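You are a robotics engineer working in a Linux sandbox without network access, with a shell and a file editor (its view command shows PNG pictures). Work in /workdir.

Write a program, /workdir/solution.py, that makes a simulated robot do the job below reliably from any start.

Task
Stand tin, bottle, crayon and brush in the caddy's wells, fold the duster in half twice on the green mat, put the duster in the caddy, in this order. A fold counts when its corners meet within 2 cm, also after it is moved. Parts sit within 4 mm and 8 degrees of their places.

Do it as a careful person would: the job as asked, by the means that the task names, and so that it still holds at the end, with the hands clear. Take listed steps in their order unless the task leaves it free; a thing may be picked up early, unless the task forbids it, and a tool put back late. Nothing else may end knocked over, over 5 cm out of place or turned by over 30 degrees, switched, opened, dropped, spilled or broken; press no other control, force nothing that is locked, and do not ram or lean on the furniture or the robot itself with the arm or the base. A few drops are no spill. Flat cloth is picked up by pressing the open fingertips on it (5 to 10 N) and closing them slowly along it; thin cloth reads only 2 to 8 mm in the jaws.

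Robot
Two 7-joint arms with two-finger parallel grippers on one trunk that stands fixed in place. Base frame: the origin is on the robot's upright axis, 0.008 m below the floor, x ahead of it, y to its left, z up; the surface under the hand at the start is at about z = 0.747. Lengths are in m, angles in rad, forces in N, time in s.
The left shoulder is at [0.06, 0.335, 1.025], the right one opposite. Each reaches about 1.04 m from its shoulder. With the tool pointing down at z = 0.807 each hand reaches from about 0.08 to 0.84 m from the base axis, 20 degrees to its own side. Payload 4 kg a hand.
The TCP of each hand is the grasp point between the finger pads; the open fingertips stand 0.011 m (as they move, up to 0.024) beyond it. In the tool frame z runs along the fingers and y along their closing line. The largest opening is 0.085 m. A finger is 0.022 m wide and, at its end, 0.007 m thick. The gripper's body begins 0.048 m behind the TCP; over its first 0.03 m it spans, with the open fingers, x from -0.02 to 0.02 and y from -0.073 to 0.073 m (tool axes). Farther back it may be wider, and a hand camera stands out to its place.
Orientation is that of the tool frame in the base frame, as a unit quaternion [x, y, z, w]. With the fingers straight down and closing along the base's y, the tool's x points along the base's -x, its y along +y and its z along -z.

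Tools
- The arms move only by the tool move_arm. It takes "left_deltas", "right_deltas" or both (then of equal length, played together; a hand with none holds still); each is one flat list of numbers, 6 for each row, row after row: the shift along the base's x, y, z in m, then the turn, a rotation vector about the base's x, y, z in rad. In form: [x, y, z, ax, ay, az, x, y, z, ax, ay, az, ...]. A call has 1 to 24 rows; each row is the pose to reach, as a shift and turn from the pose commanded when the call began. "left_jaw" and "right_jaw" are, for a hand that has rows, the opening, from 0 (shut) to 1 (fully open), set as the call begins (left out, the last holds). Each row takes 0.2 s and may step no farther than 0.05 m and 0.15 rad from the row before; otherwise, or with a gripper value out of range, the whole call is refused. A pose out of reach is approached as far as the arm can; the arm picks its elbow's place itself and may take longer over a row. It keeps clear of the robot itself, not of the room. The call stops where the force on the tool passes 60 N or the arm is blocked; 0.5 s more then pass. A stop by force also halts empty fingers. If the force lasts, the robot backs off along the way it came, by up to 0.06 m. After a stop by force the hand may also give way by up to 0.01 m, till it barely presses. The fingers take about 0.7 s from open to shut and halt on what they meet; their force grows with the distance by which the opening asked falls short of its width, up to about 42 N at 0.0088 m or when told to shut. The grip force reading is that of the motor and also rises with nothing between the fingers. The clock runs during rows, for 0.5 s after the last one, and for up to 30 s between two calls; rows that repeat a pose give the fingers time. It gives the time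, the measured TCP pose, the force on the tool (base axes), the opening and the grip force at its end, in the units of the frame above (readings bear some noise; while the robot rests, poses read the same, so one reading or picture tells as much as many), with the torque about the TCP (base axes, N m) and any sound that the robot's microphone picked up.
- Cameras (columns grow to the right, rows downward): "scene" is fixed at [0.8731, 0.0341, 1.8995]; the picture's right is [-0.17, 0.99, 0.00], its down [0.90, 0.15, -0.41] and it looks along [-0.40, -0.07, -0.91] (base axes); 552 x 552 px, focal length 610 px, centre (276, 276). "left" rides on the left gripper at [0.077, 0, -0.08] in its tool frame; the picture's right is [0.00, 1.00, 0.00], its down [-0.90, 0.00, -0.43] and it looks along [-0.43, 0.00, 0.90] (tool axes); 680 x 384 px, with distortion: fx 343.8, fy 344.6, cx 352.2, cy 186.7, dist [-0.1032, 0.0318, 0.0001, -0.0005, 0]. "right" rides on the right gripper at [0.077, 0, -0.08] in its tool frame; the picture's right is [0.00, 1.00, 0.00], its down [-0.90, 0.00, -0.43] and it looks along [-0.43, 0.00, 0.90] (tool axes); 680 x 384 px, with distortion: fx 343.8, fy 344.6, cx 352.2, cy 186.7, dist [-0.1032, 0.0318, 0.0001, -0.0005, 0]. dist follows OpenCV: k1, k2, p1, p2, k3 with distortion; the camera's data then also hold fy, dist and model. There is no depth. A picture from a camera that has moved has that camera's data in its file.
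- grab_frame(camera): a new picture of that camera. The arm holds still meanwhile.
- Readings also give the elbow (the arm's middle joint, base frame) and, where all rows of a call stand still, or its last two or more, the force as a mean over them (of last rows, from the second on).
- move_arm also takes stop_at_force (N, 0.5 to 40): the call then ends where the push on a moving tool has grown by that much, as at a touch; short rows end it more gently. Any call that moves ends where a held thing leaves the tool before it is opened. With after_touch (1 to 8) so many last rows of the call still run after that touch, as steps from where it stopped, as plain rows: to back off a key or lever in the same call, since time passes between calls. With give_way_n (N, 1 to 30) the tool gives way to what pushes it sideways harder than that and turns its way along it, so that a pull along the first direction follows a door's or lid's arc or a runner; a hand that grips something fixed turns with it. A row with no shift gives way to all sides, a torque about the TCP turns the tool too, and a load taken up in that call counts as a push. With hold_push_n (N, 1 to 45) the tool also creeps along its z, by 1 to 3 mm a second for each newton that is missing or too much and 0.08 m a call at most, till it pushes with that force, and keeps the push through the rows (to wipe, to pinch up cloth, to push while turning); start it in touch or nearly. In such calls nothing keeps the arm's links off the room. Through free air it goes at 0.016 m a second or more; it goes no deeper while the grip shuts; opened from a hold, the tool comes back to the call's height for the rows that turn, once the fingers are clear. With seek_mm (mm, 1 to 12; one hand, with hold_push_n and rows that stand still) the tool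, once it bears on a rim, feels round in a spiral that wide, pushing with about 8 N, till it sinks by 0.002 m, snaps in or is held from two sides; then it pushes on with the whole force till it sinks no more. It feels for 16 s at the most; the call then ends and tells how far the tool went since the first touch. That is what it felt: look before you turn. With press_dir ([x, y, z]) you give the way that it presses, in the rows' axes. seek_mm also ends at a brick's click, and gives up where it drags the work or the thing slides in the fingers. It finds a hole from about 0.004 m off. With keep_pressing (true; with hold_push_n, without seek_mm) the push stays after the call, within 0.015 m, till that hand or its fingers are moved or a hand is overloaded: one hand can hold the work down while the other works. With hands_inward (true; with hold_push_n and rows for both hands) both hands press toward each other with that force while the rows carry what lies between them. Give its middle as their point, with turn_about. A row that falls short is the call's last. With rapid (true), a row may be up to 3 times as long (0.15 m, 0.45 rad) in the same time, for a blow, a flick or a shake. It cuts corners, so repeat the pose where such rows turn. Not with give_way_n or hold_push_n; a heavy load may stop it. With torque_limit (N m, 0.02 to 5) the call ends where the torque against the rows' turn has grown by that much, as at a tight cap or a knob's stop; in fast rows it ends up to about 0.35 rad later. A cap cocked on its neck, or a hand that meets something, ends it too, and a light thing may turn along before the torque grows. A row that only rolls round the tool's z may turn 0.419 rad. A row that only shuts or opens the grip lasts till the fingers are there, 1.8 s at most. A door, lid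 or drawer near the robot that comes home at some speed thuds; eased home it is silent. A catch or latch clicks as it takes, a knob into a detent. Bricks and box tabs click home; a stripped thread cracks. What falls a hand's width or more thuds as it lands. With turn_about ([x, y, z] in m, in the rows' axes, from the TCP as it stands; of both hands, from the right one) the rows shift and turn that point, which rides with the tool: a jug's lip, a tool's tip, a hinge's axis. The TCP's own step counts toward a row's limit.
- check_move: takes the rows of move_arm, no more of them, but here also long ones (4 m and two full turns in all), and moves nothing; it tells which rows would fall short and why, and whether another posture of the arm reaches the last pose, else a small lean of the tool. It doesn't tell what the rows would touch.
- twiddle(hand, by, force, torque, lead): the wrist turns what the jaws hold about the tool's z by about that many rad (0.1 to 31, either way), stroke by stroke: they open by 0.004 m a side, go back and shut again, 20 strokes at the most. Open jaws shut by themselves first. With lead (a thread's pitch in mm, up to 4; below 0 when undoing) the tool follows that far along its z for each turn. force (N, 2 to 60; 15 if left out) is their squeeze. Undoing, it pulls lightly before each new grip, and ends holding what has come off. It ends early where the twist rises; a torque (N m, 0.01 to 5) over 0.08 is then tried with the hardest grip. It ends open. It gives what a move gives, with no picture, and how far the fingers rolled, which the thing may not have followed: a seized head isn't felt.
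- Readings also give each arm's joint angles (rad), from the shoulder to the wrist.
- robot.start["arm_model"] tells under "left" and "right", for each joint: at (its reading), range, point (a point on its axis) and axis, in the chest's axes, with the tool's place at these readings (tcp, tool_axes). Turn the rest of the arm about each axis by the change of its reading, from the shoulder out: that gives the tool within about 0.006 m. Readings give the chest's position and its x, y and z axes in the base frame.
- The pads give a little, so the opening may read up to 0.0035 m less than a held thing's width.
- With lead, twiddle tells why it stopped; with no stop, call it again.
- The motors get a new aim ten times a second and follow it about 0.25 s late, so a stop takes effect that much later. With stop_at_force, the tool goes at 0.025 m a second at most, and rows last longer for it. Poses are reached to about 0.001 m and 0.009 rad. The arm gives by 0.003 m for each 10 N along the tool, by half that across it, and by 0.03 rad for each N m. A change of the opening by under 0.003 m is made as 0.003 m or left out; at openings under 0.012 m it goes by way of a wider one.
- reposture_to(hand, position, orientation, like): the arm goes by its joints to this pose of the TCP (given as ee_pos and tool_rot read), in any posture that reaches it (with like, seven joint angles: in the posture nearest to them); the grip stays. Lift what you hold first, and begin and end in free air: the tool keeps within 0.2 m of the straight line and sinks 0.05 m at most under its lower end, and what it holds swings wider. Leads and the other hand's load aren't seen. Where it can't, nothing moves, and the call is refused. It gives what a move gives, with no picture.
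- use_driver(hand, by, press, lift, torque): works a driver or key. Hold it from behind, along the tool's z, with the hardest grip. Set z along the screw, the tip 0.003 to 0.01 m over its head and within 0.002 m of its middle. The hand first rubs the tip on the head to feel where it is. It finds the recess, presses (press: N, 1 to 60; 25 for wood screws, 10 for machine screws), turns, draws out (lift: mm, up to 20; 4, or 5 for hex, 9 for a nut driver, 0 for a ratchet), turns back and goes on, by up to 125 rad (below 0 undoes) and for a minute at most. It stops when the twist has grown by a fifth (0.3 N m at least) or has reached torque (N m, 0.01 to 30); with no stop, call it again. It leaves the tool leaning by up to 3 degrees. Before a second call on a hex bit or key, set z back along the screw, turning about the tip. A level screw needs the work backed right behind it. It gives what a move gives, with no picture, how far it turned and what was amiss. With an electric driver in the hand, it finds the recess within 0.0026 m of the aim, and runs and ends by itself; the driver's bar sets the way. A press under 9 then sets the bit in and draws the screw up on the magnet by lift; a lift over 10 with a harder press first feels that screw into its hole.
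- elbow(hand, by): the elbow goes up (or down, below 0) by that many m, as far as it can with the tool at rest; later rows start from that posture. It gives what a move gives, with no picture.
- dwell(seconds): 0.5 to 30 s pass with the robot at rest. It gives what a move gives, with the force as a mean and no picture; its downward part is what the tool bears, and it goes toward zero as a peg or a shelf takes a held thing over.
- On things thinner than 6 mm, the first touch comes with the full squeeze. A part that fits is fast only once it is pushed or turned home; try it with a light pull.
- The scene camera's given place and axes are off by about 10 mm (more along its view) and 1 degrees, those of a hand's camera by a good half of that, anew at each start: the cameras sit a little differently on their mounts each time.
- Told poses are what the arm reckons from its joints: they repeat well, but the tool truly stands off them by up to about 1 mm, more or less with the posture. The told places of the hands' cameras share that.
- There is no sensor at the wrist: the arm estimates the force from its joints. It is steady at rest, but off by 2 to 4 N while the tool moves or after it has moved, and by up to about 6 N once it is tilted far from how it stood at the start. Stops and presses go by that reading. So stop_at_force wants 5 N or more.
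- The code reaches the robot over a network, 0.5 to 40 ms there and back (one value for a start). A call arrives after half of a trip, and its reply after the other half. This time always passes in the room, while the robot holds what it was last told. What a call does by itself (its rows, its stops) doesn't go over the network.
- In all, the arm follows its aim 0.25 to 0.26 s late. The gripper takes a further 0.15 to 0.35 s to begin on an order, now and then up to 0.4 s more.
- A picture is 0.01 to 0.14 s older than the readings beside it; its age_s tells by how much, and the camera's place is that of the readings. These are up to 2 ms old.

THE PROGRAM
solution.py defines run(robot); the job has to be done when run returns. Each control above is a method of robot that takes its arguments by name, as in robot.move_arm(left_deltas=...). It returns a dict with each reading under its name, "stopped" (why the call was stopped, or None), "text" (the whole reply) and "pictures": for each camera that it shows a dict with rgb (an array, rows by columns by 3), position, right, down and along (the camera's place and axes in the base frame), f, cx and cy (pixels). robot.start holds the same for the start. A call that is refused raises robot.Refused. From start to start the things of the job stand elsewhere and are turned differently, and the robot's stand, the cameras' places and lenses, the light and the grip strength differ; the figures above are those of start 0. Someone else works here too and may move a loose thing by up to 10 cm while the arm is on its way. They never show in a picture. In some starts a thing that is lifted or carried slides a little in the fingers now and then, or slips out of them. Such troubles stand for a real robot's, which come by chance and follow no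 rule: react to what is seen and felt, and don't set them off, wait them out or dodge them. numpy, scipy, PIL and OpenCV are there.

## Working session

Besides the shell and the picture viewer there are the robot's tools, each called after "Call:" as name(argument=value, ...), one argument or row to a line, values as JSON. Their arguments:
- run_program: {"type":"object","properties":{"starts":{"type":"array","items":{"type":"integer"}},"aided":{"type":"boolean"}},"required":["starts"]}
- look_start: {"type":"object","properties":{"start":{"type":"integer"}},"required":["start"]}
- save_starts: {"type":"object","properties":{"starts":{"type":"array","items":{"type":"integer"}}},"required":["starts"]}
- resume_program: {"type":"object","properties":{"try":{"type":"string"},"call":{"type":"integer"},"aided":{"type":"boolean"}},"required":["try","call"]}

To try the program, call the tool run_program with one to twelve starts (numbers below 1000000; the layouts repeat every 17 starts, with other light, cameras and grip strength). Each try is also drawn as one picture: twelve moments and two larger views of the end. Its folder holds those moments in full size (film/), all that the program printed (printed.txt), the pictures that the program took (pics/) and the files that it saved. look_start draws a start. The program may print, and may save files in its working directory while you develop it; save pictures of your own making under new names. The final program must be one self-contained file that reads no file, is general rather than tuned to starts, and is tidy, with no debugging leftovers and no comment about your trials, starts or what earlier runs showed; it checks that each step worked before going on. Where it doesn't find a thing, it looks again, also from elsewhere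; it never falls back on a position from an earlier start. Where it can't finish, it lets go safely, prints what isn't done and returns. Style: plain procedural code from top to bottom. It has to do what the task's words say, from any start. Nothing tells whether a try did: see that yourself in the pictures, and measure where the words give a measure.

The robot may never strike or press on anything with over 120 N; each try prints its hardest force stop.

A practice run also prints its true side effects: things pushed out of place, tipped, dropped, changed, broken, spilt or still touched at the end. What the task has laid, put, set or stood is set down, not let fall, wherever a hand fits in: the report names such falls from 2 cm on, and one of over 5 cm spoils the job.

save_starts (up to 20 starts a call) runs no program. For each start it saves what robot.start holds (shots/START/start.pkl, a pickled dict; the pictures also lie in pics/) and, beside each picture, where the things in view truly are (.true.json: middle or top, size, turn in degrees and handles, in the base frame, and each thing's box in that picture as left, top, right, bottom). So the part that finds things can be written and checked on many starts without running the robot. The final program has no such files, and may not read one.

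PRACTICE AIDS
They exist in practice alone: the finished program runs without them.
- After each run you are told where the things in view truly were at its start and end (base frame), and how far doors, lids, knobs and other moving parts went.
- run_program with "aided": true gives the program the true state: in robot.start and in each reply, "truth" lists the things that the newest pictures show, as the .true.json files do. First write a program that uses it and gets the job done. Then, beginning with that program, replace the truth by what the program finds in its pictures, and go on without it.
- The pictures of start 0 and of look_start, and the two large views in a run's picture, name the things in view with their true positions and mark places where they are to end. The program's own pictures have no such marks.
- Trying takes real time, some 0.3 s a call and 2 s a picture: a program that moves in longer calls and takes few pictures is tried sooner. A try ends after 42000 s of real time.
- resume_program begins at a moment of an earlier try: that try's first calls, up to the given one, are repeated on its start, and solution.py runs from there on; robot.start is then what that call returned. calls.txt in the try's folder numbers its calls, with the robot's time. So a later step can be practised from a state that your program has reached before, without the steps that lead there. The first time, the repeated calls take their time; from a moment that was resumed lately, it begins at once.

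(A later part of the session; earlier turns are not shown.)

```bash
cd /workdir; for d in runs/12[5-9]* runs/13[0-3]*; do if [ -f $d/log.txt ]; then echo "== $d"; grep -E "ROUND|FLAT|FOLD1|FOLD2|REDO|STOWED" $d/log.txt | awk '!/ROUND/ || $6>0.8' | cut -c1-190; fi; done | head -330
```

```text
== runs/125_start170
105 ROUND 5 706.3 area 0.96 1111 h [-5  6  5 81] depth [ 8 10  4 10] [319 308 309 304] [447 429] True 1/0 12/6 0/4 14/3
107 ROUND 6 725.0 area 0.98 1111 h [-4  3  3 -5] depth [7 6 3 8] [314 315 312 314] [448 439] True 2/0 5/3 0/1 3/0
109 ROUND 7 744.4 area 1.00 1111 h [-5  2  4 -4] depth [7 6 4 6] [317 312 314 314] [447 442] True 3/0 3/3 0/2 2/0
109 FLAT 744.4
110 FOLD1 [0.162 0.329] area 0.505 gaps [315, 311, 5, 9, 318, 308] z [1. 1. 6. 1.]
124 FOLD2 [0.163 0.155] area 0.247 gaps [10, 3, 5, 3, 5, 7] z [8. 1. 5. 7.] [[3, -2, 8], [-3, 2, 1], [-1, 0, 5], [1, 0, 7]]
135 STOWED [0.156 0.162] area 0.246 gaps [24, 4, 19, 2, 5, 23] z [ 6. 18.  9.  7.] 0.105 off [-11  12   1] turn -8
== runs/125_start171
 54 ROUND 1 312.2 area 0.96 1111 h [ 6 -1  4 -1] depth [ 7  3 14  5] [310 317 309 295] [420 449] True 1/0 23/0 2/0 7/2
 56 ROUND 2 331.0 area 1.01 1111 h [ 6 -1  5  2] depth [6 4 6 3] [314 316 315 315] [443 448] True 0/3 2/0 1/0 2/2
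 56 FLAT 331.0
 57 FOLD1 [0.163 0.325] area 0.504 gaps [4, 5, 312, 309, 314, 308] z [9. 6. 1. 5.]
 71 FOLD2 [0.162 0.157] area 0.250 gaps [3, 2, 5, 1, 2, 3] z [4. 2. 6. 5.] [[0, 0, 4], [-1, -2, 2], [1, 2, 6], [0, 0, 5]]
 82 STOWED [0.155 0.16 ] area 0.243 gaps [11, 3, 11, 3, 3, 8] z [7. 8. 5. 6.] 0.101 off [-7 10  1] turn -8
== runs/125_start172
 76 ROUND 2 462.1 area 0.99 1111 h [0 0 6 3] depth [6 7 6 4] [312 316 308 314] [440 443] True 4/5 1/0 3/0 3/0
 76 FLAT 462.1
 77 FOLD1 [0.163 0.323] area 0.496 gaps [312, 313, 4, 3, 316, 310] z [-0. -0.  1.  1.]
 91 FOLD2 [0.286 0.116] area 0.235 gaps [249, 270, 35, 9, 279, 241] z [-0. -0. -0.  1.] [[-15, -133, 0], [1, 116, 0], [24, 143, 0], [-10, -125, 1]]
 91 REDO 587.7 [0.0848, 0.0852]
110 ROUND 1 706.0 area 0.98 1111 h [-1  4  1  2] depth [6 5 7 4] [316 316 313 305] [435 449] True 1/0 12/0 0/0 4/0
112 ROUND 2 724.0 area 1.00 1111 h [0 5 2 3] depth [6 6 5 4] [314 318 314 315] [442 449] True 2/0 2/0 0/0 4/0
112 FLAT 724.0
113 FOLD1 [0.162 0.33 ] area 0.504 gaps [312, 312, 6, 6, 318, 307] z [-0. -0.  1.  1.]
127 FOLD2 [0.164 0.154] area 0.244 gaps [8, 4, 5, 1, 4, 9] z [ 5. -0.  2.  4.] [[2, 0, 5], [-5, 0, 0], [0, 2, 2], [3, -1, 4]]
138 STOWED [0.156 0.161] area 0.244 gaps [16, 2, 15, 1, 2, 16] z [5. 9. 7. 6.] 0.1 off [-6 10  1] turn -8
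== runs/125_start173
 74 ROUND 1 467.6 area 0.96 1111 h [ 5 -5  1  4] depth [6 3 6 8] [316 312 304 305] [435 439] True 1/2 10/0 3/0 0/0
 76 ROUND 2 487.7 area 0.99 1111 h [ 4 -3 -2  6] depth [5 2 8 4] [316 313 312 312] [440 446] True 1/3 3/0 2/0 1/0
 76 FLAT 487.7
 77 FOLD1 [0.161 0.32 ] area 0.492 gaps [311, 313, 3, 9, 314, 310] z [4. 1. 1. 1.]
 91 FOLD2 [0.162 0.159] area 0.251 gaps [8, 9, 4, 8, 6, 7] z [2. 2. 1. 6.] [[4, -2, 2], [-3, 2, 2], [2, 3, 1], [-3, -4, 6]]
102 STOWED [0.166 0.165] area 0.253 gaps [20, 113, 3, 113, 24, 112] z [6. 6. 6. 5.] 0.098 off [-8 -3  1] turn -8
== runs/125_start174
 66 ROUND 1 378.7 area 0.98 1101 h [ 5 -3 13  1] depth [ 8  3 21  5] [311 317 313 314] [435 453] True 0/0 29/0 3/0 8/5
117 ROUND 5 784.8 area 0.96 1111 h [80  3  0  0] depth [16  7  6  6] [294 315 307 309] [425 442] True 22/5 6/0 2/0 3/0
119 ROUND 6 805.1 area 0.99 1111 h [ 3  2 -2  0] depth [6 6 3 4] [312 317 315 316] [446 445] True 2/3 3/0 0/0 1/0
119 FLAT 805.1
120 FOLD1 [0.163 0.322] area 0.497 gaps [306, 312, 3, 8, 308, 310] z [5. 4. 3. 4.]
134 FOLD2 [0.166 0.158] area 0.253 gaps [1, 3, 2, 2, 2, 3] z [2. 1. 0. 3.] [[0, 1, 2], [-1, 1, 1], [1, -1, 0], [0, -1, 3]]
145 STOWED [0.151 0.165] area 0.242 gaps [10, 101, 6, 104, 15, 100] z [5. 8. 7. 5.] 0.097 off [ -6 -13   1] turn 4
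== runs/125_start175
 54 ROUND 1 328.2 area 0.98 1110 h [ 0 -3  0  1] depth [5 3 8 5] [313 317 310 309] [434 449] True 0/1 7/3 2/1 9/1
 56 ROUND 2 347.1 area 1.00 1111 h [-1 -1 -1  3] depth [5 5 5 5] [320 315 314 314] [443 450] True 0/1 2/4 2/1 3/1
 56 FLAT 347.1
 57 FOLD1 [0.163 0.329] area 0.507 gaps [311, 312, 6, 5, 317, 306] z [2. 5. 2. 2.]
 71 FOLD2 [0.165 0.158] area 0.252 gaps [6, 12, 9, 6, 12, 3] z [ 3.  5. 14.  2.] [[4, -1, 3], [-2, 0, 5], [-1, 1, 14], [-2, 0, 2]]
 82 STOWED [0.156 0.156] area 0.237 gaps [8, 12, 5, 14, 7, 7] z [13.  8.  7. 10.] 0.09 off [-5  8  1] turn -3
== runs/125_start176
106 ROUND 4 666.2 area 0.93 1111 h [ 0  4 11  9] depth [ 7  6  9 14] [310 309 296 294] [423 431] True 2/12 23/0 21/6 7/0
108 ROUND 5 685.0 area 0.98 1111 h [ 2 -3  1  8] depth [5 5 6 6] [314 312 314 311] [441 443] True 2/10 4/0 3/4 3/0
108 FLAT 685.0
109 FOLD1 [0.16  0.322] area 0.493 gaps [308, 313, 2, 10, 310, 311] z [12.  2.  1.  2.]
123 FOLD2 [0.163 0.16 ] area 0.255 gaps [7, 7, 1, 6, 9, 6] z [4. 2. 1. 6.] [[-2, 5, 4], [2, -1, 2], [3, -2, 1], [-3, -1, 6]]
134 FOLD2 [0.166 0.159] area 0.255 gaps [7, 12, 1, 6, 7, 12] z [4. 2. 1. 6.] [[-3, 1, 4], [3, 3, 2], [4, 2, 1], [-5, -5, 6]]
145 STOWED [0.161 0.169] area 0.253 gaps [19, 32, 9, 7, 26, 26] z [ 7. 14. 12.  6.] 0.091 off [-4 -8  1] turn 2
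== runs/125_start177
 54 ROUND 1 331.9 area 0.96 1111 h [ 72 -80 -73  79] depth [ 2 10  3 13] [312 308 309 307] [454 419] True 2/6 12/1 0/1 19/1
 56 ROUND 2 351.0 area 1.00 1111 h [ 75 -79 -74  59] depth [5 8 4 5] [316 313 316 316] [447 445] True 2/4 1/1 2/1 3/1
 56 FLAT 351.0
 57 FOLD1 [0.446 0.362] area 0.567 gaps [6, 4, 311, 308, 311, 308] z [7. 5. 1. 2.]
 57 REDO 385.3 [0.085, 0.002]
== runs/125_start178
 54 ROUND 1 340.1 area 0.96 1111 h [-2  3 -4 18] depth [6 3 3 8] [301 315 313 308] [445 429] True 23/0 2/0 1/0 0/0
 56 ROUND 2 358.6 area 0.97 1111 h [-4  3 -3  4] depth [7 1 3 6] [297 311 313 319] [442 435] True 29/0 0/0 1/0 5/0
 58 ROUND 3 377.1 area 0.97 1111 h [-3  3 -2  7] depth [7 3 2 5] [297 317 312 320] [442 439] True 28/0 1/0 0/0 3/0
 90 ROUND 5 632.8 area 0.96 1111 h [ 2  2  9 -3] depth [10  4  7  3] [303 317 313 307] [429 448] True 8/5 2/3 13/0 1/6
 92 ROUND 6 651.4 area 0.99 1111 h [ 4 -1  9 -3] depth [4 4 4 3] [315 318 317 311] [445 446] True 1/5 2/3 2/0 1/4
 92 FLAT 651.4
 93 FOLD1 [0.163 0.335] area 0.500 gaps [66, 19, 309, 316, 335, 291] z [1. 4. 1. 1.]
107 FOLD2 [0.177 0.179] area 0.271 gaps [70, 47, 5, 98, 73, 51] z [1. 3. 3. 9.] [[25, -53, 1], [10, 16, 3], [6, 18, 3], [-41, 19, 9]]
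107 REDO 774.9 [0.0851, 0.0851]
144 ROUND 2 1037.7 area 0.96 1101 h [-4  5 12  4] depth [ 5  6 18 14] [313 315 304 298] [444 425] True 1/0 0/0 24/0 31/0
160 ROUND 3 1151.9 area 0.99 1101 h [ 5 -4 12 -5] depth [ 5  5 15  6] [318 316 316 308] [443 447] True 1/0 3/4 2/0 23/12
== runs/125_start179
 59 ROUND 1 352.4 area 0.98 1111 h [50  0  2 -1] depth [9 8 2 3] [307 313 315 312] [441 439] True 2/2 6/0 0/0 1/0
 59 FLAT 352.4
 60 FOLD1 [0.161 0.32 ] area 0.488 gaps [311, 312, 2, 9, 311, 312] z [ 4. -0. -0. -0.]
 74 FOLD2 [0.162 0.159] area 0.253 gaps [4, 7, 3, 5, 2, 9] z [ 2.  1. -0.  4.] [[0, 0, 2], [0, 4, 1], [1, 1, 0], [0, -5, 4]]
 85 STOWED [0.169 0.16 ] area 0.254 gaps [14, 26, 6, 7, 20, 20] z [7. 7. 7. 5.] 0.092 off [-7 -3  1] turn -0
== runs/125_start182
== runs/125_start183
 63 ROUND 1 347.9 area 0.95 1011 h [-1  9  0  9] depth [ 6 12  3  6] [322 311 305 307] [448 432] True 1/1 21/10 2/1 7/9
 79 ROUND 2 466.7 area 0.96 1111 h [-1  2  1  2] depth [ 5  6  6 12] [316 316 309 295] [438 436] True 4/1 11/2 7/1 0/1
 81 ROUND 3 485.4 area 0.99 1111 h [1 0 2 3] depth [4 6 6 8] [319 317 313 310] [446 445] True 2/1 3/1 3/1 1/1
 81 FLAT 485.4
 82 FOLD1 [0.163 0.32 ] area 0.498 gaps [3, 3, 308, 312, 310, 309] z [1. 1. 3. 1.]
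 96 FOLD2 [0.161 0.16 ] area 0.252 gaps [1, 3, 9, 9, 8, 10] z [1. 1. 5. 6.] [[-1, 3, 1], [-2, 5, 1], [2, -3, 5], [0, -5, 6]]
107 STOWED [0.156 0.173] area 0.254 gaps [7, 3, 17, 24, 23, 19] z [ 9. 11.  7.  6.] 0.088 off [ 0 -6  1] turn 4
== runs/126_start179
  2 FOLD2 [0.162 0.159] area 0.254 gaps [4, 7, 3, 5, 2, 9] z [ 2.  1. -0.  4.] [[0, 0, 2], [0, 4, 1], [1, 1, 0], [0, -5, 4]]
  5 FOLD2 [0.162 0.161] area 0.256 gaps [3, 8, 2, 5, 3, 8] z [ 2.  1. -0.  4.] [[0, 0, 2], [3, 1, 1], [2, -1, 0], [-5, 0, 4]]
 19 STOWED [0.155 0.163] area 0.248 gaps [4, 9, 3, 6, 7, 7] z [ 7.  6.  5. 10.] 0.097 off [  0 -11   1] turn 8
== runs/127_start184
 55 ROUND 1 315.9 area 0.96 1111 h [ 3  0  7 77] depth [9 6 5 7] [316 313 306 306] [439 438] True 3/2 9/0 5/0 1/0
 57 ROUND 2 334.5 area 0.98 1111 h [ 4 -2  6  0] depth [8 4 5 3] [312 314 311 314] [443 441] True 2/2 3/0 2/0 1/0
 57 FLAT 334.5
 58 FOLD1 [0.166 0.325] area 0.508 gaps [310, 313, 2, 12, 310, 313] z [2. 1. 0. 0.]
 71 FOLD2 [0.165 0.157] area 0.251 gaps [6, 6, 1, 7, 5, 5] z [3. 1. 0. 5.] [[-1, 4, 3], [2, -1, 1], [1, 0, 0], [-2, -3, 5]]
 74 FOLD2 [0.164 0.163] area 0.258 gaps [6, 7, 1, 8, 5, 6] z [3. 1. 0. 4.] [[4, 1, 3], [-1, -2, 1], [0, -1, 0], [-4, 3, 4]]
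 88 STOWED [0.156 0.162] area 0.239 gaps [9, 6, 8, 6, 3, 10] z [ 7.  6.  5. 11.] 0.108 off [ -1 -18   1] turn 14
== runs/127_start185
 55 ROUND 1 323.9 area 0.97 1111 h [ 0  0 -2  5] depth [ 2 10  4 14] [314 311 303 305] [452 420] True 3/0 14/1 1/0 18/0
 57 ROUND 2 342.7 area 1.01 1111 h [ 1  2 -1  7] depth [4 6 4 7] [317 315 314 317] [450 443] True 1/0 2/1 2/0 2/0
 57 FLAT 342.7
 58 FOLD1 [0.163 0.324] area 0.500 gaps [311, 314, 6, 4, 316, 308] z [ 1.  3. -0. -0.]
 71 FOLD2 [0.162 0.159] area 0.250 gaps [6, 14, 12, 5, 14, 2] z [ 1.  2. 14. -0.] [[2, 4, 1], [-1, -2, 2], [-1, -1, 14], [0, -1, 0]]
 74 FOLD2 [0.161 0.161] area 0.253 gaps [7, 14, 12, 5, 14, 3] z [ 1.  2. 14. -0.] [[4, -2, 1], [-3, 1, 2], [-1, 1, 14], [-1, 0, 0]]
 87 FOLD2 [0.162 0.165] area 0.248 gaps [24, 38, 14, 3, 38, 24] z [ 1.  4.  7. -0.] [[16, 2, 1], [-9, -1, 4], [-22, -6, 7], [15, 5, 0]]
100 FOLD2 [0.162 0.161] area 0.232 gaps [14, 45, 27, 10, 39, 18] z [ 1.  3.  2. -0.] [[11, -5, 1], [0, 4, 3], [-28, -1, 2], [18, 2, 0]]
114 STOWED [0.303 0.177] area 0.401 gaps [296, 294, 105, 11, 302, 292] z [14. -0.  7.  9.] 0.203 off [-62  17   1] turn 19
114 REDO 747.8 [0.0852, 0.0852]
137 ROUND 1 898.6 area 0.98 1111 h [ 2  2 -1 73] depth [ 3  8  9 15] [318 314 305 301] [446 429] True 0/0 9/0 0/0 15/2
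139 ROUND 2 917.5 area 1.00 1111 h [ 2  2 -1  9] depth [4 7 6 6] [319 312 312 316] [448 442] True 0/0 4/0 1/1 2/2
139 FLAT 917.5
140 FOLD1 [0.163 0.326] area 0.502 gaps [4, 7, 312, 310, 314, 308] z [ 4.  1. -0.  4.]
153 FOLD2 [0.161 0.161] area 0.254 gaps [3, 4, 7, 4, 5, 6] z [2. 1. 7. 3.] [[1, -1, 2], [-1, -3, 1], [-1, 1, 7], [1, 3, 3]]
156 FOLD2 [0.161 0.162] area 0.257 gaps [2, 1, 6, 3, 4, 5] z [ 1. -0.  4.  3.] [[-1, -1, 1], [-3, 0, 0], [2, 1, 4], [2, 0, 3]]
169 FOLD2 [0.171 0.16 ] area 0.251 gaps [3, 31, 32, 5, 29, 7] z [ 1. -0. 12.  3.] [[3, 5, 1], [2, 8, 0], [-13, -17, 12], [8, 4, 3]]
183 STOWED [0.155 0.242] area 0.306 gaps [6, 281, 276, 19, 277, 25] z [11.  5. -0. 22.] 0.176 off [-39  37   1] turn -1
183 REDO 1245.2 [0.0852, 0.0852]
== runs/127_start186
 87 ROUND 3 587.1 area 0.95 1111 h [ 9 -2  4 -3] depth [10  6  5  4] [302 311 313 301] [436 432] True 3/0 2/1 6/0 10/0
 89 ROUND 4 607.1 area 0.96 1111 h [ 7 -3  5 -5] depth [6 5 4 4] [309 309 316 308] [442 436] True 1/0 1/1 1/0 6/0
 89 FLAT 607.1
 90 FOLD1 [0.163 0.323] area 0.493 gaps [316, 310, 7, 7, 314, 312] z [2. 0. 0. 0.]
103 FOLD2 [0.163 0.158] area 0.247 gaps [10, 13, 6, 7, 7, 15] z [1. 7. 7. 0.] [[0, 1, 1], [-1, -6, 7], [4, -2, 7], [-4, 7, 0]]
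106 FOLD2 [0.159 0.166] area 0.254 gaps [7, 12, 6, 7, 6, 12] z [1. 6. 6. 0.] [[0, -1, 1], [-4, 2, 6], [-2, -4, 6], [6, 3, 0]]
119 FOLD2 [0.158 0.174] area 0.258 gaps [23, 27, 9, 5, 22, 28] z [1. 5. 4. 0.] [[10, -1, 1], [-13, 4, 5], [-12, -6, 4], [15, 3, 0]]
133 STOWED [0.274 0.15 ] area 0.294 gaps [289, 34, 286, 12, 37, 298] z [ 6. 37. 23.  5.] 0.163 off [-52   5   1] turn 16
133 REDO 921.0 [0.0851, 0.0851]
172 ROUND 3 1224.9 area 0.91 1101 h [12 -3 14 -7] depth [ 8  2 39  2] [310 320 309 301] [426 450] True 1/0 76/0 2/0 6/4
== runs/127_start187
139 ROUND 6 953.5 area 0.82 1111 h [ 3  1 11 71] depth [ 5 23  1  8] [316 234 313 302] [442 379] True 1/1 68/0 85/7 143/4
157 ROUND 8 1104.0 area 0.81 0101 h [ 7 -3 15  1] depth [14  6 33  9] [268 312 289 304] [432 398] True 14/0 46/0 70/9 28/12
173 ROUND 9 1231.4 area 0.97 1011 h [3 4 4 8] depth [ 2 15  4  7] [316 312 314 313] [451 437] True 2/0 30/0 2/0 6/11
== runs/127_start189
 70 ROUND 2 444.5 area 0.94 1011 h [ 0  2 -1  1] depth [11 28  4  5] [301 315 313 299] [431 437] True 1/0 38/1 17/0 20/0
102 ROUND 4 681.4 area 0.95 0111 h [ 2 -2  1  1] depth [18  4  7 14] [314 317 300 297] [434 434] True 12/0 23/0 2/0 16/0
118 ROUND 5 810.5 area 0.98 1111 h [15  1  0  3] depth [17  4  5  6] [298 315 313 308] [428 444] True 1/0 20/15 0/0 7/1
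120 ROUND 6 829.4 area 1.00 1111 h [19  1  2  4] depth [13  5  4  5] [305 319 309 312] [437 443] True 0/2 11/18 0/0 5/1
120 FLAT 829.4
121 FOLD1 [0.161 0.325] area 0.500 gaps [304, 312, 21, 4, 314, 303] z [ 5. 20.  1.  1.]
134 FOLD2 [0.162 0.159] area 0.253 gaps [8, 9, 4, 1, 8, 7] z [2. 4. 8. 1.] [[1, 4, 2], [-1, -4, 4], [1, -3, 8], [-1, 3, 1]]
137 FOLD2 [0.162 0.161] area 0.255 gaps [7, 9, 4, 1, 8, 7] z [2. 4. 8. 1.] [[3, -1, 2], [-4, 1, 4], [-3, -1, 8], [3, 0, 1]]
150 FOLD2 [0.164 0.173] area 0.260 gaps [35, 33, 7, 2, 34, 34] z [3. 1. 7. 1.] [[17, 5, 3], [-17, -4, 1], [-15, -7, 7], [15, 6, 1]]
164 STOWED [0.295 0.159] area 0.391 gaps [298, 289, 29, 13, 299, 289] z [10.  5.  1.  6.] 0.198 off [-52  14   1] turn 14
164 REDO 1149.2 [0.0848, 0.0852]
== runs/127_start191
 54 ROUND 1 331.2 area 0.97 1111 h [4 3 5 9] depth [ 7  2 14  5] [308 317 308 305] [423 452] True 0/4 14/0 2/0 10/2
 56 ROUND 2 349.7 area 1.01 1111 h [4 2 4 9] depth [4 5 7 5] [317 317 316 315] [445 449] True 1/4 2/0 1/0 0/2
 56 FLAT 349.7
 57 FOLD1 [0.164 0.331] area 0.508 gaps [8, 12, 314, 313, 323, 305] z [8. 5. 1. 5.]
 70 FOLD2 [0.163 0.158] area 0.252 gaps [7, 11, 9, 10, 1, 14] z [5. 3. 6. 4.] [[1, 3, 5], [-7, 3, 3], [2, 3, 6], [3, -8, 4]]
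 73 FOLD2 [0.164 0.159] area 0.258 gaps [7, 11, 9, 10, 1, 14] z [5. 3. 6. 4.] [[2, -1, 5], [3, 6, 3], [3, -3, 6], [-8, -3, 4]]
 76 FOLD2 [0.164 0.161] area 0.258 gaps [8, 7, 10, 11, 4, 15] z [6. 3. 6. 4.] [[4, -1, 6], [4, 7, 3], [0, -2, 6], [-7, -4, 4]]
 90 STOWED [0.167 0.157] area 0.245 gaps [13, 6, 12, 10, 5, 17] z [10.  6. 10.  9.] 0.086 off [ 3 -3  1] turn 5
== runs/127_start192
 54 ROUND 1 342.0 area 0.98 1111 h [-1 -3  1  0] depth [3 6 6 8] [317 312 312 311] [451 435] True 1/0 10/3 3/0 6/0
 56 ROUND 2 360.6 area 1.00 1111 h [ 0 -4  1  1] depth [3 5 5 5] [317 312 317 314] [450 441] True 1/0 3/3 3/0 3/0
 58 ROUND 3 380.8 area 1.01 1111 h [ 0 -2  1  0] depth [3 4 5 5] [318 316 314 318] [452 444] True 0/0 2/3 3/0 3/0
 58 FLAT 380.8
 59 FOLD1 [0.162 0.326] area 0.504 gaps [312, 314, 7, 4, 318, 308] z [1. 5. 1. 1.]
 72 FOLD2 [0.165 0.153] area 0.243 gaps [4, 12, 9, 4, 10, 6] z [ 2.  3. 12.  1.] [[1, 1, 2], [1, -3, 3], [2, 0, 12], [-3, 1, 1]]
 75 FOLD2 [0.162 0.161] area 0.256 gaps [4, 12, 10, 4, 11, 7] z [ 2.  3. 13.  1.] [[1, -1, 2], [-3, -2, 3], [1, -1, 13], [0, 3, 1]]
 88 FOLD2 [0.166 0.161] area 0.246 gaps [4, 24, 17, 9, 21, 11] z [10.  9.  4.  2.] [[4, 3, 10], [0, 2, 9], [-11, -10, 4], [8, 5, 2]]
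102 STOWED [0.155 0.164] area 0.234 gaps [4, 33, 26, 8, 30, 10] z [ 9.  9. 10.  6.] 0.092 off [  3 -12   1] turn 3
== runs/127_start194
 73 ROUND 1 454.2 area 0.95 1111 h [ 1 -3 20  0] depth [ 2 12  2 17] [314 317 295 291] [442 418] True 3/2 15/0 5/19 21/0
 75 ROUND 2 473.2 area 1.00 1111 h [ 0 -4  1 -2] depth [2 7 5 6] [315 315 315 318] [451 441] True 2/1 3/0 0/0 4/0
 77 ROUND 3 493.6 area 1.01 1111 h [ 2 -3  0 -2] depth [2 6 6 5] [318 317 317 318] [451 447] True 2/1 1/0 0/0 1/0
 77 FLAT 493.6
 78 FOLD1 [0.162 0.325] area 0.504 gaps [4, 3, 311, 313, 315, 309] z [1. 1. 4. 3.]
 91 FOLD2 [0.163 0.158] area 0.250 gaps [8, 3, 3, 12, 9, 5] z [14.  6.  5.  3.] [[2, 1, 14], [2, 0, 6], [-1, 1, 5], [-2, -2, 3]]
 94 FOLD2 [0.162 0.161] area 0.258 gaps [2, 3, 3, 7, 5, 4] z [6. 5. 4. 2.] [[1, -3, 6], [0, -1, 5], [1, 2, 4], [-2, 2, 2]]
107 FOLD2 [0.168 0.162] area 0.251 gaps [29, 2, 5, 31, 31, 7] z [4. 6. 4. 3.] [[-17, -16, 4], [7, 1, 6], [6, 7, 4], [4, 8, 3]]
120 FOLD2 [0.168 0.161] area 0.248 gaps [29, 2, 7, 31, 32, 9] z [3. 6. 4. 3.] [[-16, -16, 3], [8, 0, 6], [5, 7, 4], [3, 9, 3]]
134 STOWED [0.191 0.157] area 0.238 gaps [182, 18, 17, 182, 188, 27] z [36. 23.  7.  6.] 0.107 off [-20  -2   1] turn 10
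134 REDO 898.1 [0.0851, 0.0851]
159 ROUND 2 1082.8 area 0.96 1111 h [16 -3  0 -2] depth [8 6 4 7] [317 308 309 310] [448 432] True 6/0 1/0 7/0 1/16
161 ROUND 3 1102.8 area 0.98 1111 h [13 -3  0 -3] depth [6 4 4 4] [318 312 313 313] [446 442] True 1/0 3/0 1/0 1/13
161 FLAT 1102.8
162 FOLD1 [0.161 0.323] area 0.493 gaps [9, 24, 313, 302, 318, 298] z [1. 3. 1. 1.]
175 FOLD2 [0.163 0.161] area 0.254 gaps [5, 17, 6, 18, 11, 16] z [ 1.  2.  3. 16.] [[5, -4, 1], [1, 1, 2], [0, 7, 3], [-6, -3, 16]]
178 FOLD2 [0.162 0.16 ] area 0.250 gaps [5, 17, 5, 18, 10, 16] z [ 1.  2.  3. 16.] [[-4, -4, 1], [1, -2, 2], [6, -1, 3], [-3, 7, 16]]
192 STOWED [0.154 0.159] area 0.237 gaps [1, 18, 6, 18, 7, 18] z [ 6.  7.  8. 22.] 0.092 off [  1 -11   1] turn 5
== runs/127_start197
 54 ROUND 1 334.0 area 0.97 1111 h [ 4  2 -1 12] depth [ 9  4 11  7] [307 314 310 299] [425 445] True 0/0 8/2 1/0 18/0
 56 ROUND 2 352.6 area 1.01 1111 h [ 2  2 -1  7] depth [6 4 6 6] [312 316 315 317] [444 447] True 1/0 3/2 1/0 1/0
 56 FLAT 352.6
 57 FOLD1 [0.164 0.325] area 0.503 gaps [309, 312, 5, 4, 312, 309] z [ 1.  4. -0. -0.]
 70 FOLD2 [0.164 0.158] area 0.254 gaps [4, 4, 3, 3, 4, 2] z [ 1.  2.  4. -0.] [[-1, 3, 1], [-1, -2, 2], [2, 0, 4], [0, -1, 0]]
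 73 FOLD2 [0.161 0.161] area 0.256 gaps [5, 4, 3, 3, 3, 2] z [ 1.  2.  4. -0.] [[3, 0, 1], [-2, 0, 2], [0, 0, 4], [-1, 0, 0]]
 86 FOLD2 [0.162 0.169] area 0.252 gaps [24, 20, 4, 4, 22, 21] z [ 1.  2.  5. -0.] [[11, 5, 1], [-11, -5, 2], [-8, -6, 5], [8, 6, 0]]
 99 FOLD2 [0.166 0.179] area 0.265 gaps [47, 46, 5, 3, 48, 45] z [ 1.  8. 13. -0.] [[23, 6, 1], [-22, -6, 8], [-22, -7, 13], [21, 7, 0]]
 99 REDO 650.9 [0.0853, 0.0853]
118 ROUND 1 775.8 area 0.97 1101 h [3 3 8 4] depth [ 6  4 26  3] [313 316 314 313] [441 448] True 1/1 5/2 2/0 43/0
134 ROUND 2 893.4 area 0.95 1111 h [ 4 -1 11  1] depth [ 5  6 14  8] [321 313 284 306] [428 436] True 0/0 2/3 18/0 33/10
136 ROUND 3 912.1 area 0.99 1101 h [ 3 -2  6  1] depth [ 4  4 14  4] [316 317 316 316] [449 446] True 1/0 1/1 1/0 19/10
136 FLAT 912.1
137 FOLD1 [0.162 0.328] area 0.504 gaps [315, 299, 7, 25, 322, 292] z [ 3.  1.  2. 12.]
139 REDO 971.2 [0.0853, 0.0]
158 ROUND 1 1104.4 area 0.98 1101 h [ 0  4 -1  4] depth [ 6  3 18  5] [310 318 316 316] [439 451] True 0/0 9/0 3/0 26/0
174 ROUND 2 1229.8 area 0.96 1110 h [ 3  4 -1  6] depth [ 7  5  5 14] [305 316 317 307] [442 439] True 3/1 1/1 2/1 30/0
== runs/127_start198
 84 ROUND 2 548.5 area 0.94 1110 h [ 6  2  6 12] depth [15  3  8  2] [300 318 310 292] [425 437] True 7/9 24/0 2/1 4/0
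 86 ROUND 3 569.0 area 0.99 1111 h [4 2 5 8] depth [7 3 5 1] [315 318 311 313] [437 452] True 2/6 5/0 2/2 3/0
 88 ROUND 4 587.7 area 1.01 1111 h [ 4 -3  6  8] depth [6 3 4 1] [315 320 314 316] [444 451] True 3/5 1/0 3/3 1/0
 88 FLAT 587.7
 89 FOLD1 [0.164 0.328] area 0.507 gaps [8, 7, 313, 311, 318, 306] z [ 8.  2. -0.  1.]
102 FOLD2 [0.162 0.156] area 0.247 gaps [6, 3, 7, 5, 3, 6] z [5. 2. 7. 6.] [[2, 2, 5], [-4, 1, 2], [2, -1, 7], [0, -2, 6]]
105 FOLD2 [0.161 0.159] area 0.253 gaps [5, 3, 7, 6, 3, 6] z [5. 2. 7. 6.] [[3, -1, 5], [1, 3, 2], [0, -2, 7], [-3, 0, 6]]
119 STOWED [0.156 0.157] area 0.235 gaps [9, 13, 19, 8, 20, 8] z [ 8.  7. 17. 13.] 0.1 off [18 -9  1] turn 8
== runs/127_start199
 54 ROUND 1 324.1 area 0.97 1111 h [ 8 -1  2 -1] depth [10  2  9  4] [303 312 314 307] [425 448] True 0/0 13/1 2/0 11/0
 56 ROUND 2 342.1 area 1.01 1111 h [ 7 10  1 -1] depth [6 3 6 5] [316 315 313 318] [443 449] True 0/0 2/0 1/0 1/0
 56 FLAT 342.1
 57 FOLD1 [0.163 0.323] area 0.501 gaps [308, 314, 8, 3, 315, 307] z [2. 1. 1. 1.]
 70 FOLD2 [0.168 0.161] area 0.259 gaps [12, 14, 3, 2, 13, 12] z [2. 3. 4. 1.] [[4, -5, 2], [-4, 4, 3], [-3, 7, 4], [3, -6, 1]]
 73 FOLD2 [0.162 0.167] area 0.263 gaps [12, 13, 2, 2, 12, 12] z [2. 3. 4. 1.] [[-4, -4, 2], [4, 4, 3], [6, 3, 4], [-6, -3, 1]]
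 86 FOLD2 [0.162 0.193] area 0.265 gaps [46, 60, 16, 2, 62, 44] z [2. 6. 4. 1.] [[25, 12, 2], [-18, -6, 6], [-30, -18, 4], [23, 12, 1]]
 86 REDO 563.6 [0.0852, 0.0852]
105 ROUND 1 690.8 area 0.96 1101 h [11  2  8  5] depth [ 9  5 30  1] [304 315 313 310] [438 440] True 5/6 5/6 0/0 52/0
153 ROUND 4 1036.3 area 0.94 1101 h [-1  3 18 14] depth [ 5  5 15 15] [314 312 301 294] [433 430] True 1/6 3/0 22/0 23/0
169 ROUND 5 1154.3 area 0.86 1111 h [20  5  8 -1] depth [ 9  7 24  2] [305 311 242 307] [388 435] True 9/0 71/8 7/6 3/14
171 ROUND 6 1174.2 area 0.83 1111 h [18  4  8  0] depth [ 5  4 20  2] [304 298 243 315] [407 413] True 13/0 53/7 30/6 1/14
173 ROUND 7 1193.6 area 0.85 1111 h [17  1  9 -5] depth [ 5  7 19  3] [309 299 244 320] [416 411] False 9/0 41/8 35/6 1/15
== runs/127_start200
 54 ROUND 1 326.1 area 0.97 1111 h [-1  8  3 -1] depth [ 3 12  4 10] [317 307 304 309] [452 423] True 2/0 20/6 2/0 11/0
 56 ROUND 2 344.8 area 1.01 1111 h [0 8 5 1] depth [4 7 5 7] [316 313 318 315] [450 443] True 0/3 3/6 2/0 4/0
 56 FLAT 344.8
 57 FOLD1 [0.164 0.323] area 0.503 gaps [9, 3, 312, 308, 311, 309] z [6. 1. 1. 3.]
 70 FOLD2 [0.171 0.16 ] area 0.261 gaps [3, 7, 20, 12, 17, 15] z [3. 1. 2. 2.] [[1, -6, 3], [1, -9, 1], [-4, 10, 2], [2, 6, 2]]
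 73 FOLD2 [0.164 0.166] area 0.262 gaps [3, 7, 20, 12, 17, 15] z [3. 1. 2. 2.] [[-6, -1, 3], [-10, -1, 1], [11, 4, 2], [6, -2, 2]]
 84 FOLD2 [0.168 0.167] area 0.258 gaps [3, 30, 24, 12, 25, 15] z [2. 1. 1. 1.] [[0, 6, 2], [-2, 6, 1], [-10, -17, 1], [12, 4, 1]]
 97 FOLD2 [0.178 0.173] area 0.254 gaps [6, 56, 78, 27, 83, 22] z [4. 1. 1. 1.] [[23, 17, 4], [17, 17, 1], [-42, -35, 1], [1, 1, 1]]
 97 REDO 648.9 [0.0848, 0.0852]
164 ROUND 4 1163.3 area 0.95 1111 h [1 2 3 6] depth [ 7  7  8 22] [309 310 312 284] [440 419] True 5/0 4/1 30/6 4/0
166 ROUND 5 1182.2 area 0.99 1111 h [1 5 2 6] depth [6 6 5 9] [316 313 315 312] [446 442] True 4/0 2/0 4/4 1/0
166 FLAT 1182.2
167 FOLD1 [0.164 0.315] area 0.480 gaps [2, 26, 304, 309, 304, 310] z [3. 4. 7. 2.]
180 FOLD2 [0.164 0.156] area 0.247 gaps [2, 16, 9, 9, 11, 9] z [1. 1. 2. 4.] [[-3, -1, 1], [-2, 1, 1], [3, 8, 2], [2, -8, 4]]
183 FOLD2 [0.159 0.162] area 0.252 gaps [2, 25, 8, 18, 10, 19] z [1. 1. 2. 3.] [[2, 4, 1], [3, 2, 1], [10, -2, 2], [-15, -4, 3]]
196 FOLD2 [0.176 0.159] area 0.259 gaps [3, 12, 30, 21, 33, 19] z [1. 2. 1. 2.] [[2, 14, 1], [3, 12, 2], [-5, -18, 1], [0, -8, 2]]
196 REDO 1404.4 [0.0852, 0.0848]
== runs/128_start16
== runs/129_start179
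  2 FOLD2 [0.162 0.16 ] area 0.254 gaps [4, 7, 3, 5, 2, 9] z [ 2.  1. -0.  4.] [[0, 0, 2], [3, 3, 1], [1, 0, 0], [-4, -3, 4]] [0.581 0.112 0.748] -0.573
  5 FOLD2 [0.16 0.16] area 0.254 gaps [3, 7, 3, 6, 2, 9] z [ 2.  1. -0.  4.] [[0, 0, 2], [2, 3, 1], [1, 0, 0], [-4, -4, 4]] [0.441 0.16  0.748] -2.87
 15 STOWED [0.16  0.155] area 0.242 gaps [4, 8, 5, 4, 4, 8] z [ 8.  5.  5. 10.] 0.11 off [12 14  1] turn -16
== runs/130_start201
 65 ROUND 1 372.0 area 0.84 1111 h [2 2 5 6] depth [ 8  3 10 14] [251 312 312 301] [434 395] True 0/0 7/4 90/0 12/0
 83 ROUND 3 504.4 area 0.89 1101 h [ 1  4  1 15] depth [ 6 34  3  9] [315 313 258 306] [441 399] True 3/0 60/0 1/0 6/8
 85 ROUND 4 525.3 area 0.99 1111 h [ 2  2  1 10] depth [3 5 4 7] [308 315 316 314] [447 440] True 0/0 3/0 0/0 10/8
 85 FLAT 525.3
 86 FOLD1 [0.162 0.328] area 0.504 gaps [4, 9, 314, 310, 314, 310] z [ 6.  4.  2. 10.]
 99 FOLD2 [0.16  0.159] area 0.250 gaps [3, 2, 4, 2, 1, 5] z [3. 2. 4. 3.] fill 0.972 [[1, 0, 3], [-1, -3, 2], [1, 1, 4], [-1, 2, 3]] [0.584 0.116 0.748] -0.55
101 FOLD2 [0.16 0.16] area 0.251 gaps [3, 2, 4, 3, 1, 5] z [3. 2. 4. 3.] fill 0.971 [[1, 0, 3], [-1, -3, 2], [1, 1, 4], [0, 2, 3]] [0.46  0.122 0.748] -3.197
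109 STOWED [0.161 0.154] area 0.242 gaps [2, 1, 5, 4, 3, 6] z [8. 8. 9. 8.] fill 0.968 0.09 off [10  2  1] turn -0
== runs/130_start203
== runs/130_start205
 77 ROUND 2 460.4 area 0.94 1111 h [ 7 -4  7 10] depth [8 8 8 8] [316 313 290 303] [428 435] True 1/0 14/0 11/0 1/1
 79 ROUND 3 478.8 area 0.98 1111 h [ 6 -5  5 -1] depth [6 3 5 3] [312 315 308 314] [440 443] True 0/0 3/0 1/0 1/1
 79 FLAT 478.8
 80 FOLD1 [0.163 0.325] area 0.503 gaps [311, 314, 1, 6, 312, 313] z [-0.  1. -0. -0.]
 93 FOLD2 [0.163 0.153] area 0.242 gaps [3, 9, 1, 4, 4, 7] z [ 4.  1. -0.  6.] fill 0.952 [[1, -1, 4], [1, 2, 1], [1, 2, 0], [-3, -3, 6]] [0.578 0.115 0.744] -0.483
 95 FOLD2 [0.161 0.154] area 0.244 gaps [5, 8, 2, 3, 5, 7] z [ 5.  1. -0.  6.] fill 0.971 [[1, -1, 5], [0, 2, 1], [2, 2, 0], [-3, -3, 6]] [0.408 0.138 0.744] -3.012
103 STOWED [0.155 0.159] area 0.240 gaps [2, 7, 3, 5, 2, 7] z [ 7.  6.  5. 12.] fill 0.961 0.09 off [10  2  1] turn -4
== runs/130_start207
 69 ROUND 1 390.4 area 0.98 1111 h [-4 -1  0  4] depth [ 4 10  6 12] [316 314 302 303] [447 426] True 0/0 13/4 1/0 16/0
 71 ROUND 2 409.7 area 1.00 1111 h [-2  0  1  1] depth [4 5 6 6] [314 313 313 314] [445 441] True 0/0 4/3 1/0 3/0
 71 FLAT 409.7
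 72 FOLD1 [0.163 0.328] area 0.509 gaps [308, 315, 11, 3, 318, 305] z [1. 4. 0. 0.]
 85 FOLD2 [0.164 0.161] area 0.257 gaps [8, 8, 4, 3, 7, 6] z [1. 2. 4. 0.] fill 0.953 [[0, -4, 1], [-1, 4, 2], [3, 2, 4], [-3, -2, 0]] [0.574 0.049 0.745] -0.569
 87 FOLD2 [0.163 0.163] area 0.259 gaps [8, 8, 3, 3, 8, 7] z [1. 2. 4. 0.] fill 0.957 [[-1, -4, 1], [0, 4, 2], [3, 3, 4], [-3, -2, 0]] [0.427 0.123 0.745] -3.186
 95 STOWED [0.163 0.157] area 0.249 gaps [11, 11, 3, 3, 12, 9] z [6. 7. 9. 5.] fill 0.962 0.092 off [12 -3  1] turn 0
== runs/130_start208
 55 ROUND 1 319.1 area 0.88 1101 h [ 6  4 16  7] depth [ 5 21  3 16] [318 306 281 289] [443 400] True 1/13 35/0 4/7 24/5
 57 ROUND 2 338.6 area 1.00 1111 h [4 4 2 8] depth [3 6 5 6] [318 315 316 314] [450 443] True 0/1 1/0 1/5 3/6
 57 FLAT 338.6
 58 FOLD1 [0.164 0.324] area 0.497 gaps [6, 9, 313, 308, 314, 308] z [6. 4. 1. 8.]
 71 FOLD2 [0.163 0.159] area 0.256 gaps [3, 8, 10, 5, 8, 7] z [ 6.  4. 13.  5.] fill 0.973 [[1, -2, 6], [-2, -4, 4], [0, 2, 13], [1, 4, 5]] [0.578 0.111 0.744] -0.504
 73 FOLD2 [0.162 0.16 ] area 0.255 gaps [3, 8, 10, 7, 8, 9] z [ 6.  4. 13.  5.] fill 0.970 [[1, -2, 6], [-2, -4, 4], [0, 2, 13], [1, 5, 5]] [0.457 0.16  0.744] -2.912
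 81 STOWED [0.155 0.16 ] area 0.244 gaps [3, 9, 9, 8, 8, 7] z [11.  9. 18. 10.] fill 0.971 0.086 off [8 0 1] turn -0
== runs/130_start209
== runs/130_start210
 76 ROUND 2 451.2 area 0.96 1111 h [ 0 -4  2 -6] depth [ 9  5  5 12] [311 312 304 299] [434 434] True 4/0 13/0 6/0 0/0
 78 ROUND 3 469.8 area 1.00 1111 h [-1 -3  3 -6] depth [6 2 5 6] [315 316 316 314] [444 448] True 0/0 1/0 1/0 1/0
 78 FLAT 469.8
 79 FOLD1 [0.163 0.323] area 0.503 gaps [311, 313, 3, 5, 314, 310] z [1. 1. 1. 1.]
 92 FOLD2 [0.163 0.16 ] area 0.256 gaps [2, 6, 3, 5, 2, 6] z [3. 1. 1. 6.] fill 0.963 [[1, 0, 3], [0, 2, 1], [1, -1, 1], [-3, -1, 6]] [0.622 0.018 0.749] -0.662
 94 FOLD2 [0.162 0.159] area 0.255 gaps [3, 6, 3, 4, 3, 5] z [4. 1. 1. 6.] fill 0.975 [[1, 0, 4], [0, 1, 1], [1, -2, 1], [-3, 0, 6]] [0.533 0.117 0.749] -3.18
102 STOWED [0.162 0.152] area 0.235 gaps [2, 12, 4, 9, 5, 11] z [20. 20. 16. 16.] fill 0.940 0.111 off [35  2  1] turn -10
== runs/130_start211
103 ROUND 4 695.5 area 0.98 1011 h [4 8 3 3] depth [ 3 12  6  8] [312 316 311 307] [445 436] True 0/0 19/11 1/0 8/3
119 ROUND 5 815.7 area 0.98 1111 h [ 3 -1  3 82] depth [3 7 6 8] [320 314 307 307] [448 434] True 1/1 10/0 0/0 7/0
121 ROUND 6 834.1 area 1.00 1111 h [ 3 -1  3  2] depth [3 6 5 4] [314 314 312 314] [447 440] True 0/0 4/0 0/0 3/0
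121 FLAT 834.1
122 FOLD1 [0.162 0.34 ] area 0.497 gaps [30, 20, 314, 314, 331, 296] z [1. 1. 1. 2.]
135 FOLD2 [0.198 0.136] area 0.189 gaps [45, 66, 166, 114, 155, 141] z [1. 1. 1. 1.] fill 0.691 [[41, 50, 1], [78, 24, 1], [-59, -70, 1], [-60, -4, 1]] [ 0.626 -0.046  0.737] -0.558
135 REDO 961.5 [0.0852, 0.0852]
154 ROUND 1 1088.7 area 0.87 1101 h [ 3 -1  7 64] depth [ 6  8 16 14] [300 309 274 302] [423 414] True 16/0 47/0 19/0 1/0
== runs/130_start212
 87 ROUND 3 591.0 area 0.97 1111 h [-6 13  2  6] depth [ 5  4  4 13] [315 310 312 304] [448 430] True 1/0 7/5 0/5 14/0
 89 ROUND 4 609.7 area 1.00 1111 h [-4 10 -2  4] depth [5 3 4 6] [315 313 314 317] [447 444] True 3/0 2/4 0/0 1/0
 89 FLAT 609.7
 90 FOLD1 [0.164 0.33 ] area 0.503 gaps [316, 308, 3, 6, 314, 310] z [0. 0. 1. 1.]
103 FOLD2 [0.164 0.16 ] area 0.249 gaps [13, 3, 2, 10, 11, 4] z [1. 0. 1. 2.] fill 0.931 [[6, 6, 1], [-4, -3, 0], [-3, -1, 1], [0, -2, 2]] [0.574 0.115 0.75 ] -0.418
103 REDO 741.4 [0.085, 0.085]
122 ROUND 1 871.8 area 0.97 1111 h [-5 12  0  6] depth [ 4  6  7 15] [315 315 305 297] [441 430] True 1/0 4/3 2/0 18/0
124 ROUND 2 892.2 area 1.00 1111 h [-3 11 -1  4] depth [3 4 5 6] [315 315 311 316] [446 443] True 2/0 1/2 0/0 2/0
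124 FLAT 892.2
124 REDO 916.0 [0.0, 0.002]
145 ROUND 1 1052.5 area 0.94 1111 h [ 0 10 -2  7] depth [4 7 7 8] [298 313 297 310] [439 423] True 14/0 6/0 9/3 2/2
147 ROUND 2 1071.3 area 0.99 1111 h [-1 14 -2  7] depth [5 6 4 4] [317 314 310 316] [446 443] True 1/3 1/0 1/1 1/2
147 FLAT 1071.3
148 FOLD1 [0.162 0.322] area 0.487 gaps [312, 306, 4, 13, 313, 305] z [4. 1. 0. 0.]
161 FOLD2 [0.158 0.16 ] area 0.244 gaps [18, 123, 3, 125, 15, 120] z [ 2.  2.  0. 25.] fill 0.948 [[20, -28, 2], [26, -11, 2], [27, -14, 0], [-74, 53, 25]] [0.576 0.11  0.75 ] -0.503
163 FOLD2 [0.156 0.169] area 0.250 gaps [22, 123, 3, 129, 19, 121] z [ 2.  0.  0. 30.] fill 0.933 [[20, -31, 2], [26, -10, 0], [27, -13, 0], [-73, 54, 30]] [0.482 0.138 0.75 ] -3.021
163 REDO 1207.0 [0.085, 0.085]
== runs/130_start214
128 ROUND 5 845.2 area 0.92 1110 h [  4 -12   6 -10] depth [12  7  7  6] [295 310 317 301] [424 441] True 4/0 4/4 0/0 24/0
130 ROUND 6 865.3 area 0.98 1111 h [  4 -12   5 -11] depth [5 7 4 5] [313 310 316 310] [441 443] True 0/0 2/3 0/0 3/0
130 FLAT 865.3
131 FOLD1 [0.159 0.328] area 0.487 gaps [3, 6, 315, 312, 318, 309] z [1. 0. 0. 3.]
136 REDO 949.4 [0.0, 0.0016]
== runs/130_start216
 87 ROUND 3 569.8 area 0.93 1111 h [0 4 0 9] depth [4 8 5 4] [302 297 311 307] [434 426] True 4/0 16/4 11/0 9/7
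 89 ROUND 4 588.8 area 0.98 1111 h [ 0 -3 -1  6] depth [4 5 5 4] [312 312 314 312] [443 440] True 2/0 2/3 1/0 5/6
```

```bash
cd /workdir; ls runs/134_start242*/; ls runs/134_start242*/pics | grep png | awk -F_ '$1>=330' | tr '\n' ' '; cat runs/134_start242*/pics/803*.json; grep -n "def look\b" -A22 dev/b_vision.py | head -60; grep -n "def unhidden" -A22 dev/b_vision.py; grep -n "def colours" -A25 dev/b_vision.py
```

```text
calls.txt
film
film.png
pics
printed.txt
solution.py
339_left.png 340_right.png 356_right.png 358_right.png 360_right.png 363_right.png 365_right.png 368_right.png 370_right.png 372_right.png 374_right.png 376_right.png 402_left.png 403_right.png 420_right.png 422_right.png 424_right.png 426_right.png 428_right.png 431_right.png 433_right.png 435_right.png 437_right.png 439_right.png 465_left.png 466_right.png 482_right.png 484_right.png 486_right.png 488_right.png 490_right.png 493_right.png 495_right.png 497_right.png 499_right.png 501_right.png 527_left.png 528_right.png 542_right.png 544_right.png 546_right.png 548_right.png 550_right.png 554_right.png 556_right.png 558_right.png 560_right.png 562_right.png 587_left.png 588_right.png 604_left.png 605_right.png 620_right.png 622_right.png 624_right.png 626_right.png 628_right.png 631_right.png 633_right.png 635_right.png 638_right.png 640_right.png 665_left.png 666_right.png 682_right.png 684_right.png 686_right.png 688_right.png 690_right.png 693_right.png 696_right.png 698_right.png 700_right.png 702_right.png 727_left.png 728_right.png 744_right.png 746_right.png 748_right.png 750_right.png 752_right.png 755_right.png 757_right.png 759_right.png 761_right.png 763_right.png 788_left.png 789_right.png 803_left.png 804_right.png 821_left.png 830_right.png 839_left.png 841_left.png 857_left.png 871_left.png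 872_right.png 884_left.png 885_right.png 898_right.png 927_left.png 928_right.png 931_right.png 933_right.png 935_right.png 937_right.png {"position": [0.5201, 0.3365, 1.178], "right": [0.9794, 0.2023, 0.0015], "down": [0.1821, -0.8847, 0.429], "along": [0.0882, -0.42, -0.9032], "f": 343.8, "cx": 352.2, "cy": 186.7, "fy": 344.6, "dist": [-0.1032, 0.0318, 0.0001, -0.0005, 0], "model": "radial", "age_s": 0.057}14:def look(camera):
15-    """A new picture in true colours, with the pose of the hand that took it."""
16-    reply = S["robot"].grab_frame(camera=camera)
17-    view = dict(reply["pictures"][camera], camera=camera)
18-    S.setdefault("gains", {camera: np.ones(3) for camera in S["mount"]})  # DBG
19-    if camera not in S["gains"]:
20-        S["gains"][camera] = white_balance(view["rgb"])
21-        print('gains', camera, S["gains"][camera].round(2))  # DBG
22-    view["rgb"] = np.minimum(view["rgb"] * S["gains"][camera] + 0.5, 255).astype(np.uint8)
23-    view["hands"] = {hand: tool_pose(hand) + (opening(hand),) for hand in HANDS}
24-    keep(view, reply)  # DBG
25-    return view
26-
27-
28-def camera_pose(view):
29-    """The camera's place and axes (as rows), corrected for how it sits on its mount."""
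30-    mount = S["mount"][view["camera"]]
31-    axes = np.array([view["right"], view["down"], view["along"]])
32-    return view["position"] + mount[:3] @ axes, turn(mount[3:]).T @ axes
33-
34-
35-def lens(view):
36-    matrix = np.array([[view["f"], 0, view["cx"] - 0.5], [0, view.get("fy", view["f"]), view["cy"] - 0.5], [0, 0, 1]])
71:def unhidden(view):
72-    """1 where no gripper stands in the way in this picture."""
73-    if "unhidden" not in view:
74-        hidden = np.zeros(view["rgb"].shape[:2], np.uint8)
75-        for hand, (place, axes, width) in view["hands"].items():
76-            parts = finger_parts(width)
77-            if hand != view["camera"]:
78-                parts += [np.array([[x, y, z] for x in (-0.045, 0.095) for y in (-0.05, 0.05) for z in (-0.07, -0.36)])]
79-            for part in parts:
80-                points = place + part @ axes.T
81-                if hand == view["camera"] or ((points - view["position"]) @ view["along"]).min() > 0.02:
82-                    cv2.fillConvexPoly(hidden, cv2.convexHull(project(view, points).astype(np.int32)), 1)
83-        view["unhidden"] = 1.0 - cv2.dilate(hidden, np.ones((9, 9))).astype(np.float32)
84-    return view["unhidden"]
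85-
86-
87-def colours(view):
88-    """Masks of the colours that the mat and the things of the job have."""
89-    if "colours" not in view:
90-        rgb = cv2.GaussianBlur(view["rgb"].astype(np.float32) / 255, (0, 0), 0.7)
91-        hue, sat, value = cv2.split(cv2.cvtColor(rgb, cv2.COLOR_RGB2HSV))
92-        hue = np.where(hue > 330, hue - 360, hue)
93-        green = (hue > 80) & (hue < 168) & (sat > 0.1)
87:def colours(view):
88-    """Masks of the colours that the mat and the things of the job have."""
89-    if "colours" not in view:
90-        rgb = cv2.GaussianBlur(view["rgb"].astype(np.float32) / 255, (0, 0), 0.7)
91-        hue, sat, value = cv2.split(cv2.cvtColor(rgb, cv2.COLOR_RGB2HSV))
92-        hue = np.where(hue > 330, hue - 360, hue)
93-        green = (hue > 80) & (hue < 168) & (sat > 0.1)
94-        level = np.median(value[green]) if green.sum() > 2000 else 0.5
95-        view["colours"] = {
96-            "green": green & (value > 0.3 * level),
97-            "yellow": (hue > 41) & (hue < 72) & ((sat > 0.45) | (sat > 0.15) & (value > 1.3 * level)),
98-            "cloth": (hue > 38) & (hue < 70) & (sat > 0.15),
99-            "tan": np.where(value < 0.99, (hue > 29) & (hue < 46) & (sat > 0.28) & (value > 0.9 * level),
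100-                            (hue > 31) & (hue < np.where(sat < 0.4, 64, 58)) & (sat > 0.15)),
101-            "caddy": (hue > 10) & (hue < 33) & (sat > 0.25),
102-            "brown": (hue > 2) & (hue < 36) & (sat > 0.3) & (value < 1.2 * level),
103-            "orange": (hue > 5) & (hue < 28) & (sat > 0.35) & (value > 0.85 * level),
104-            "white": (sat < 0.22) & (value > 1.15 * level) & ~(green & (value < 1.5 * level)) | (sat < 0.1) & (value > 0.9 * level),
105-            "grey": (sat < 0.35) & ~green,
106-            "black": (value < 0.9 * level) & (sat < 0.42) & ~green | (value < 0.35 * level)}
107-        view["colours"]["metal"] = view["colours"]["white"] | view["colours"]["grey"] & (value > 0.8 * level)
108-    return view["colours"]
109-
110-
111-def level_grid(centre, half, step, height):
112-    """A square of points at this height over the mat; rows run along x, columns along y."""
```

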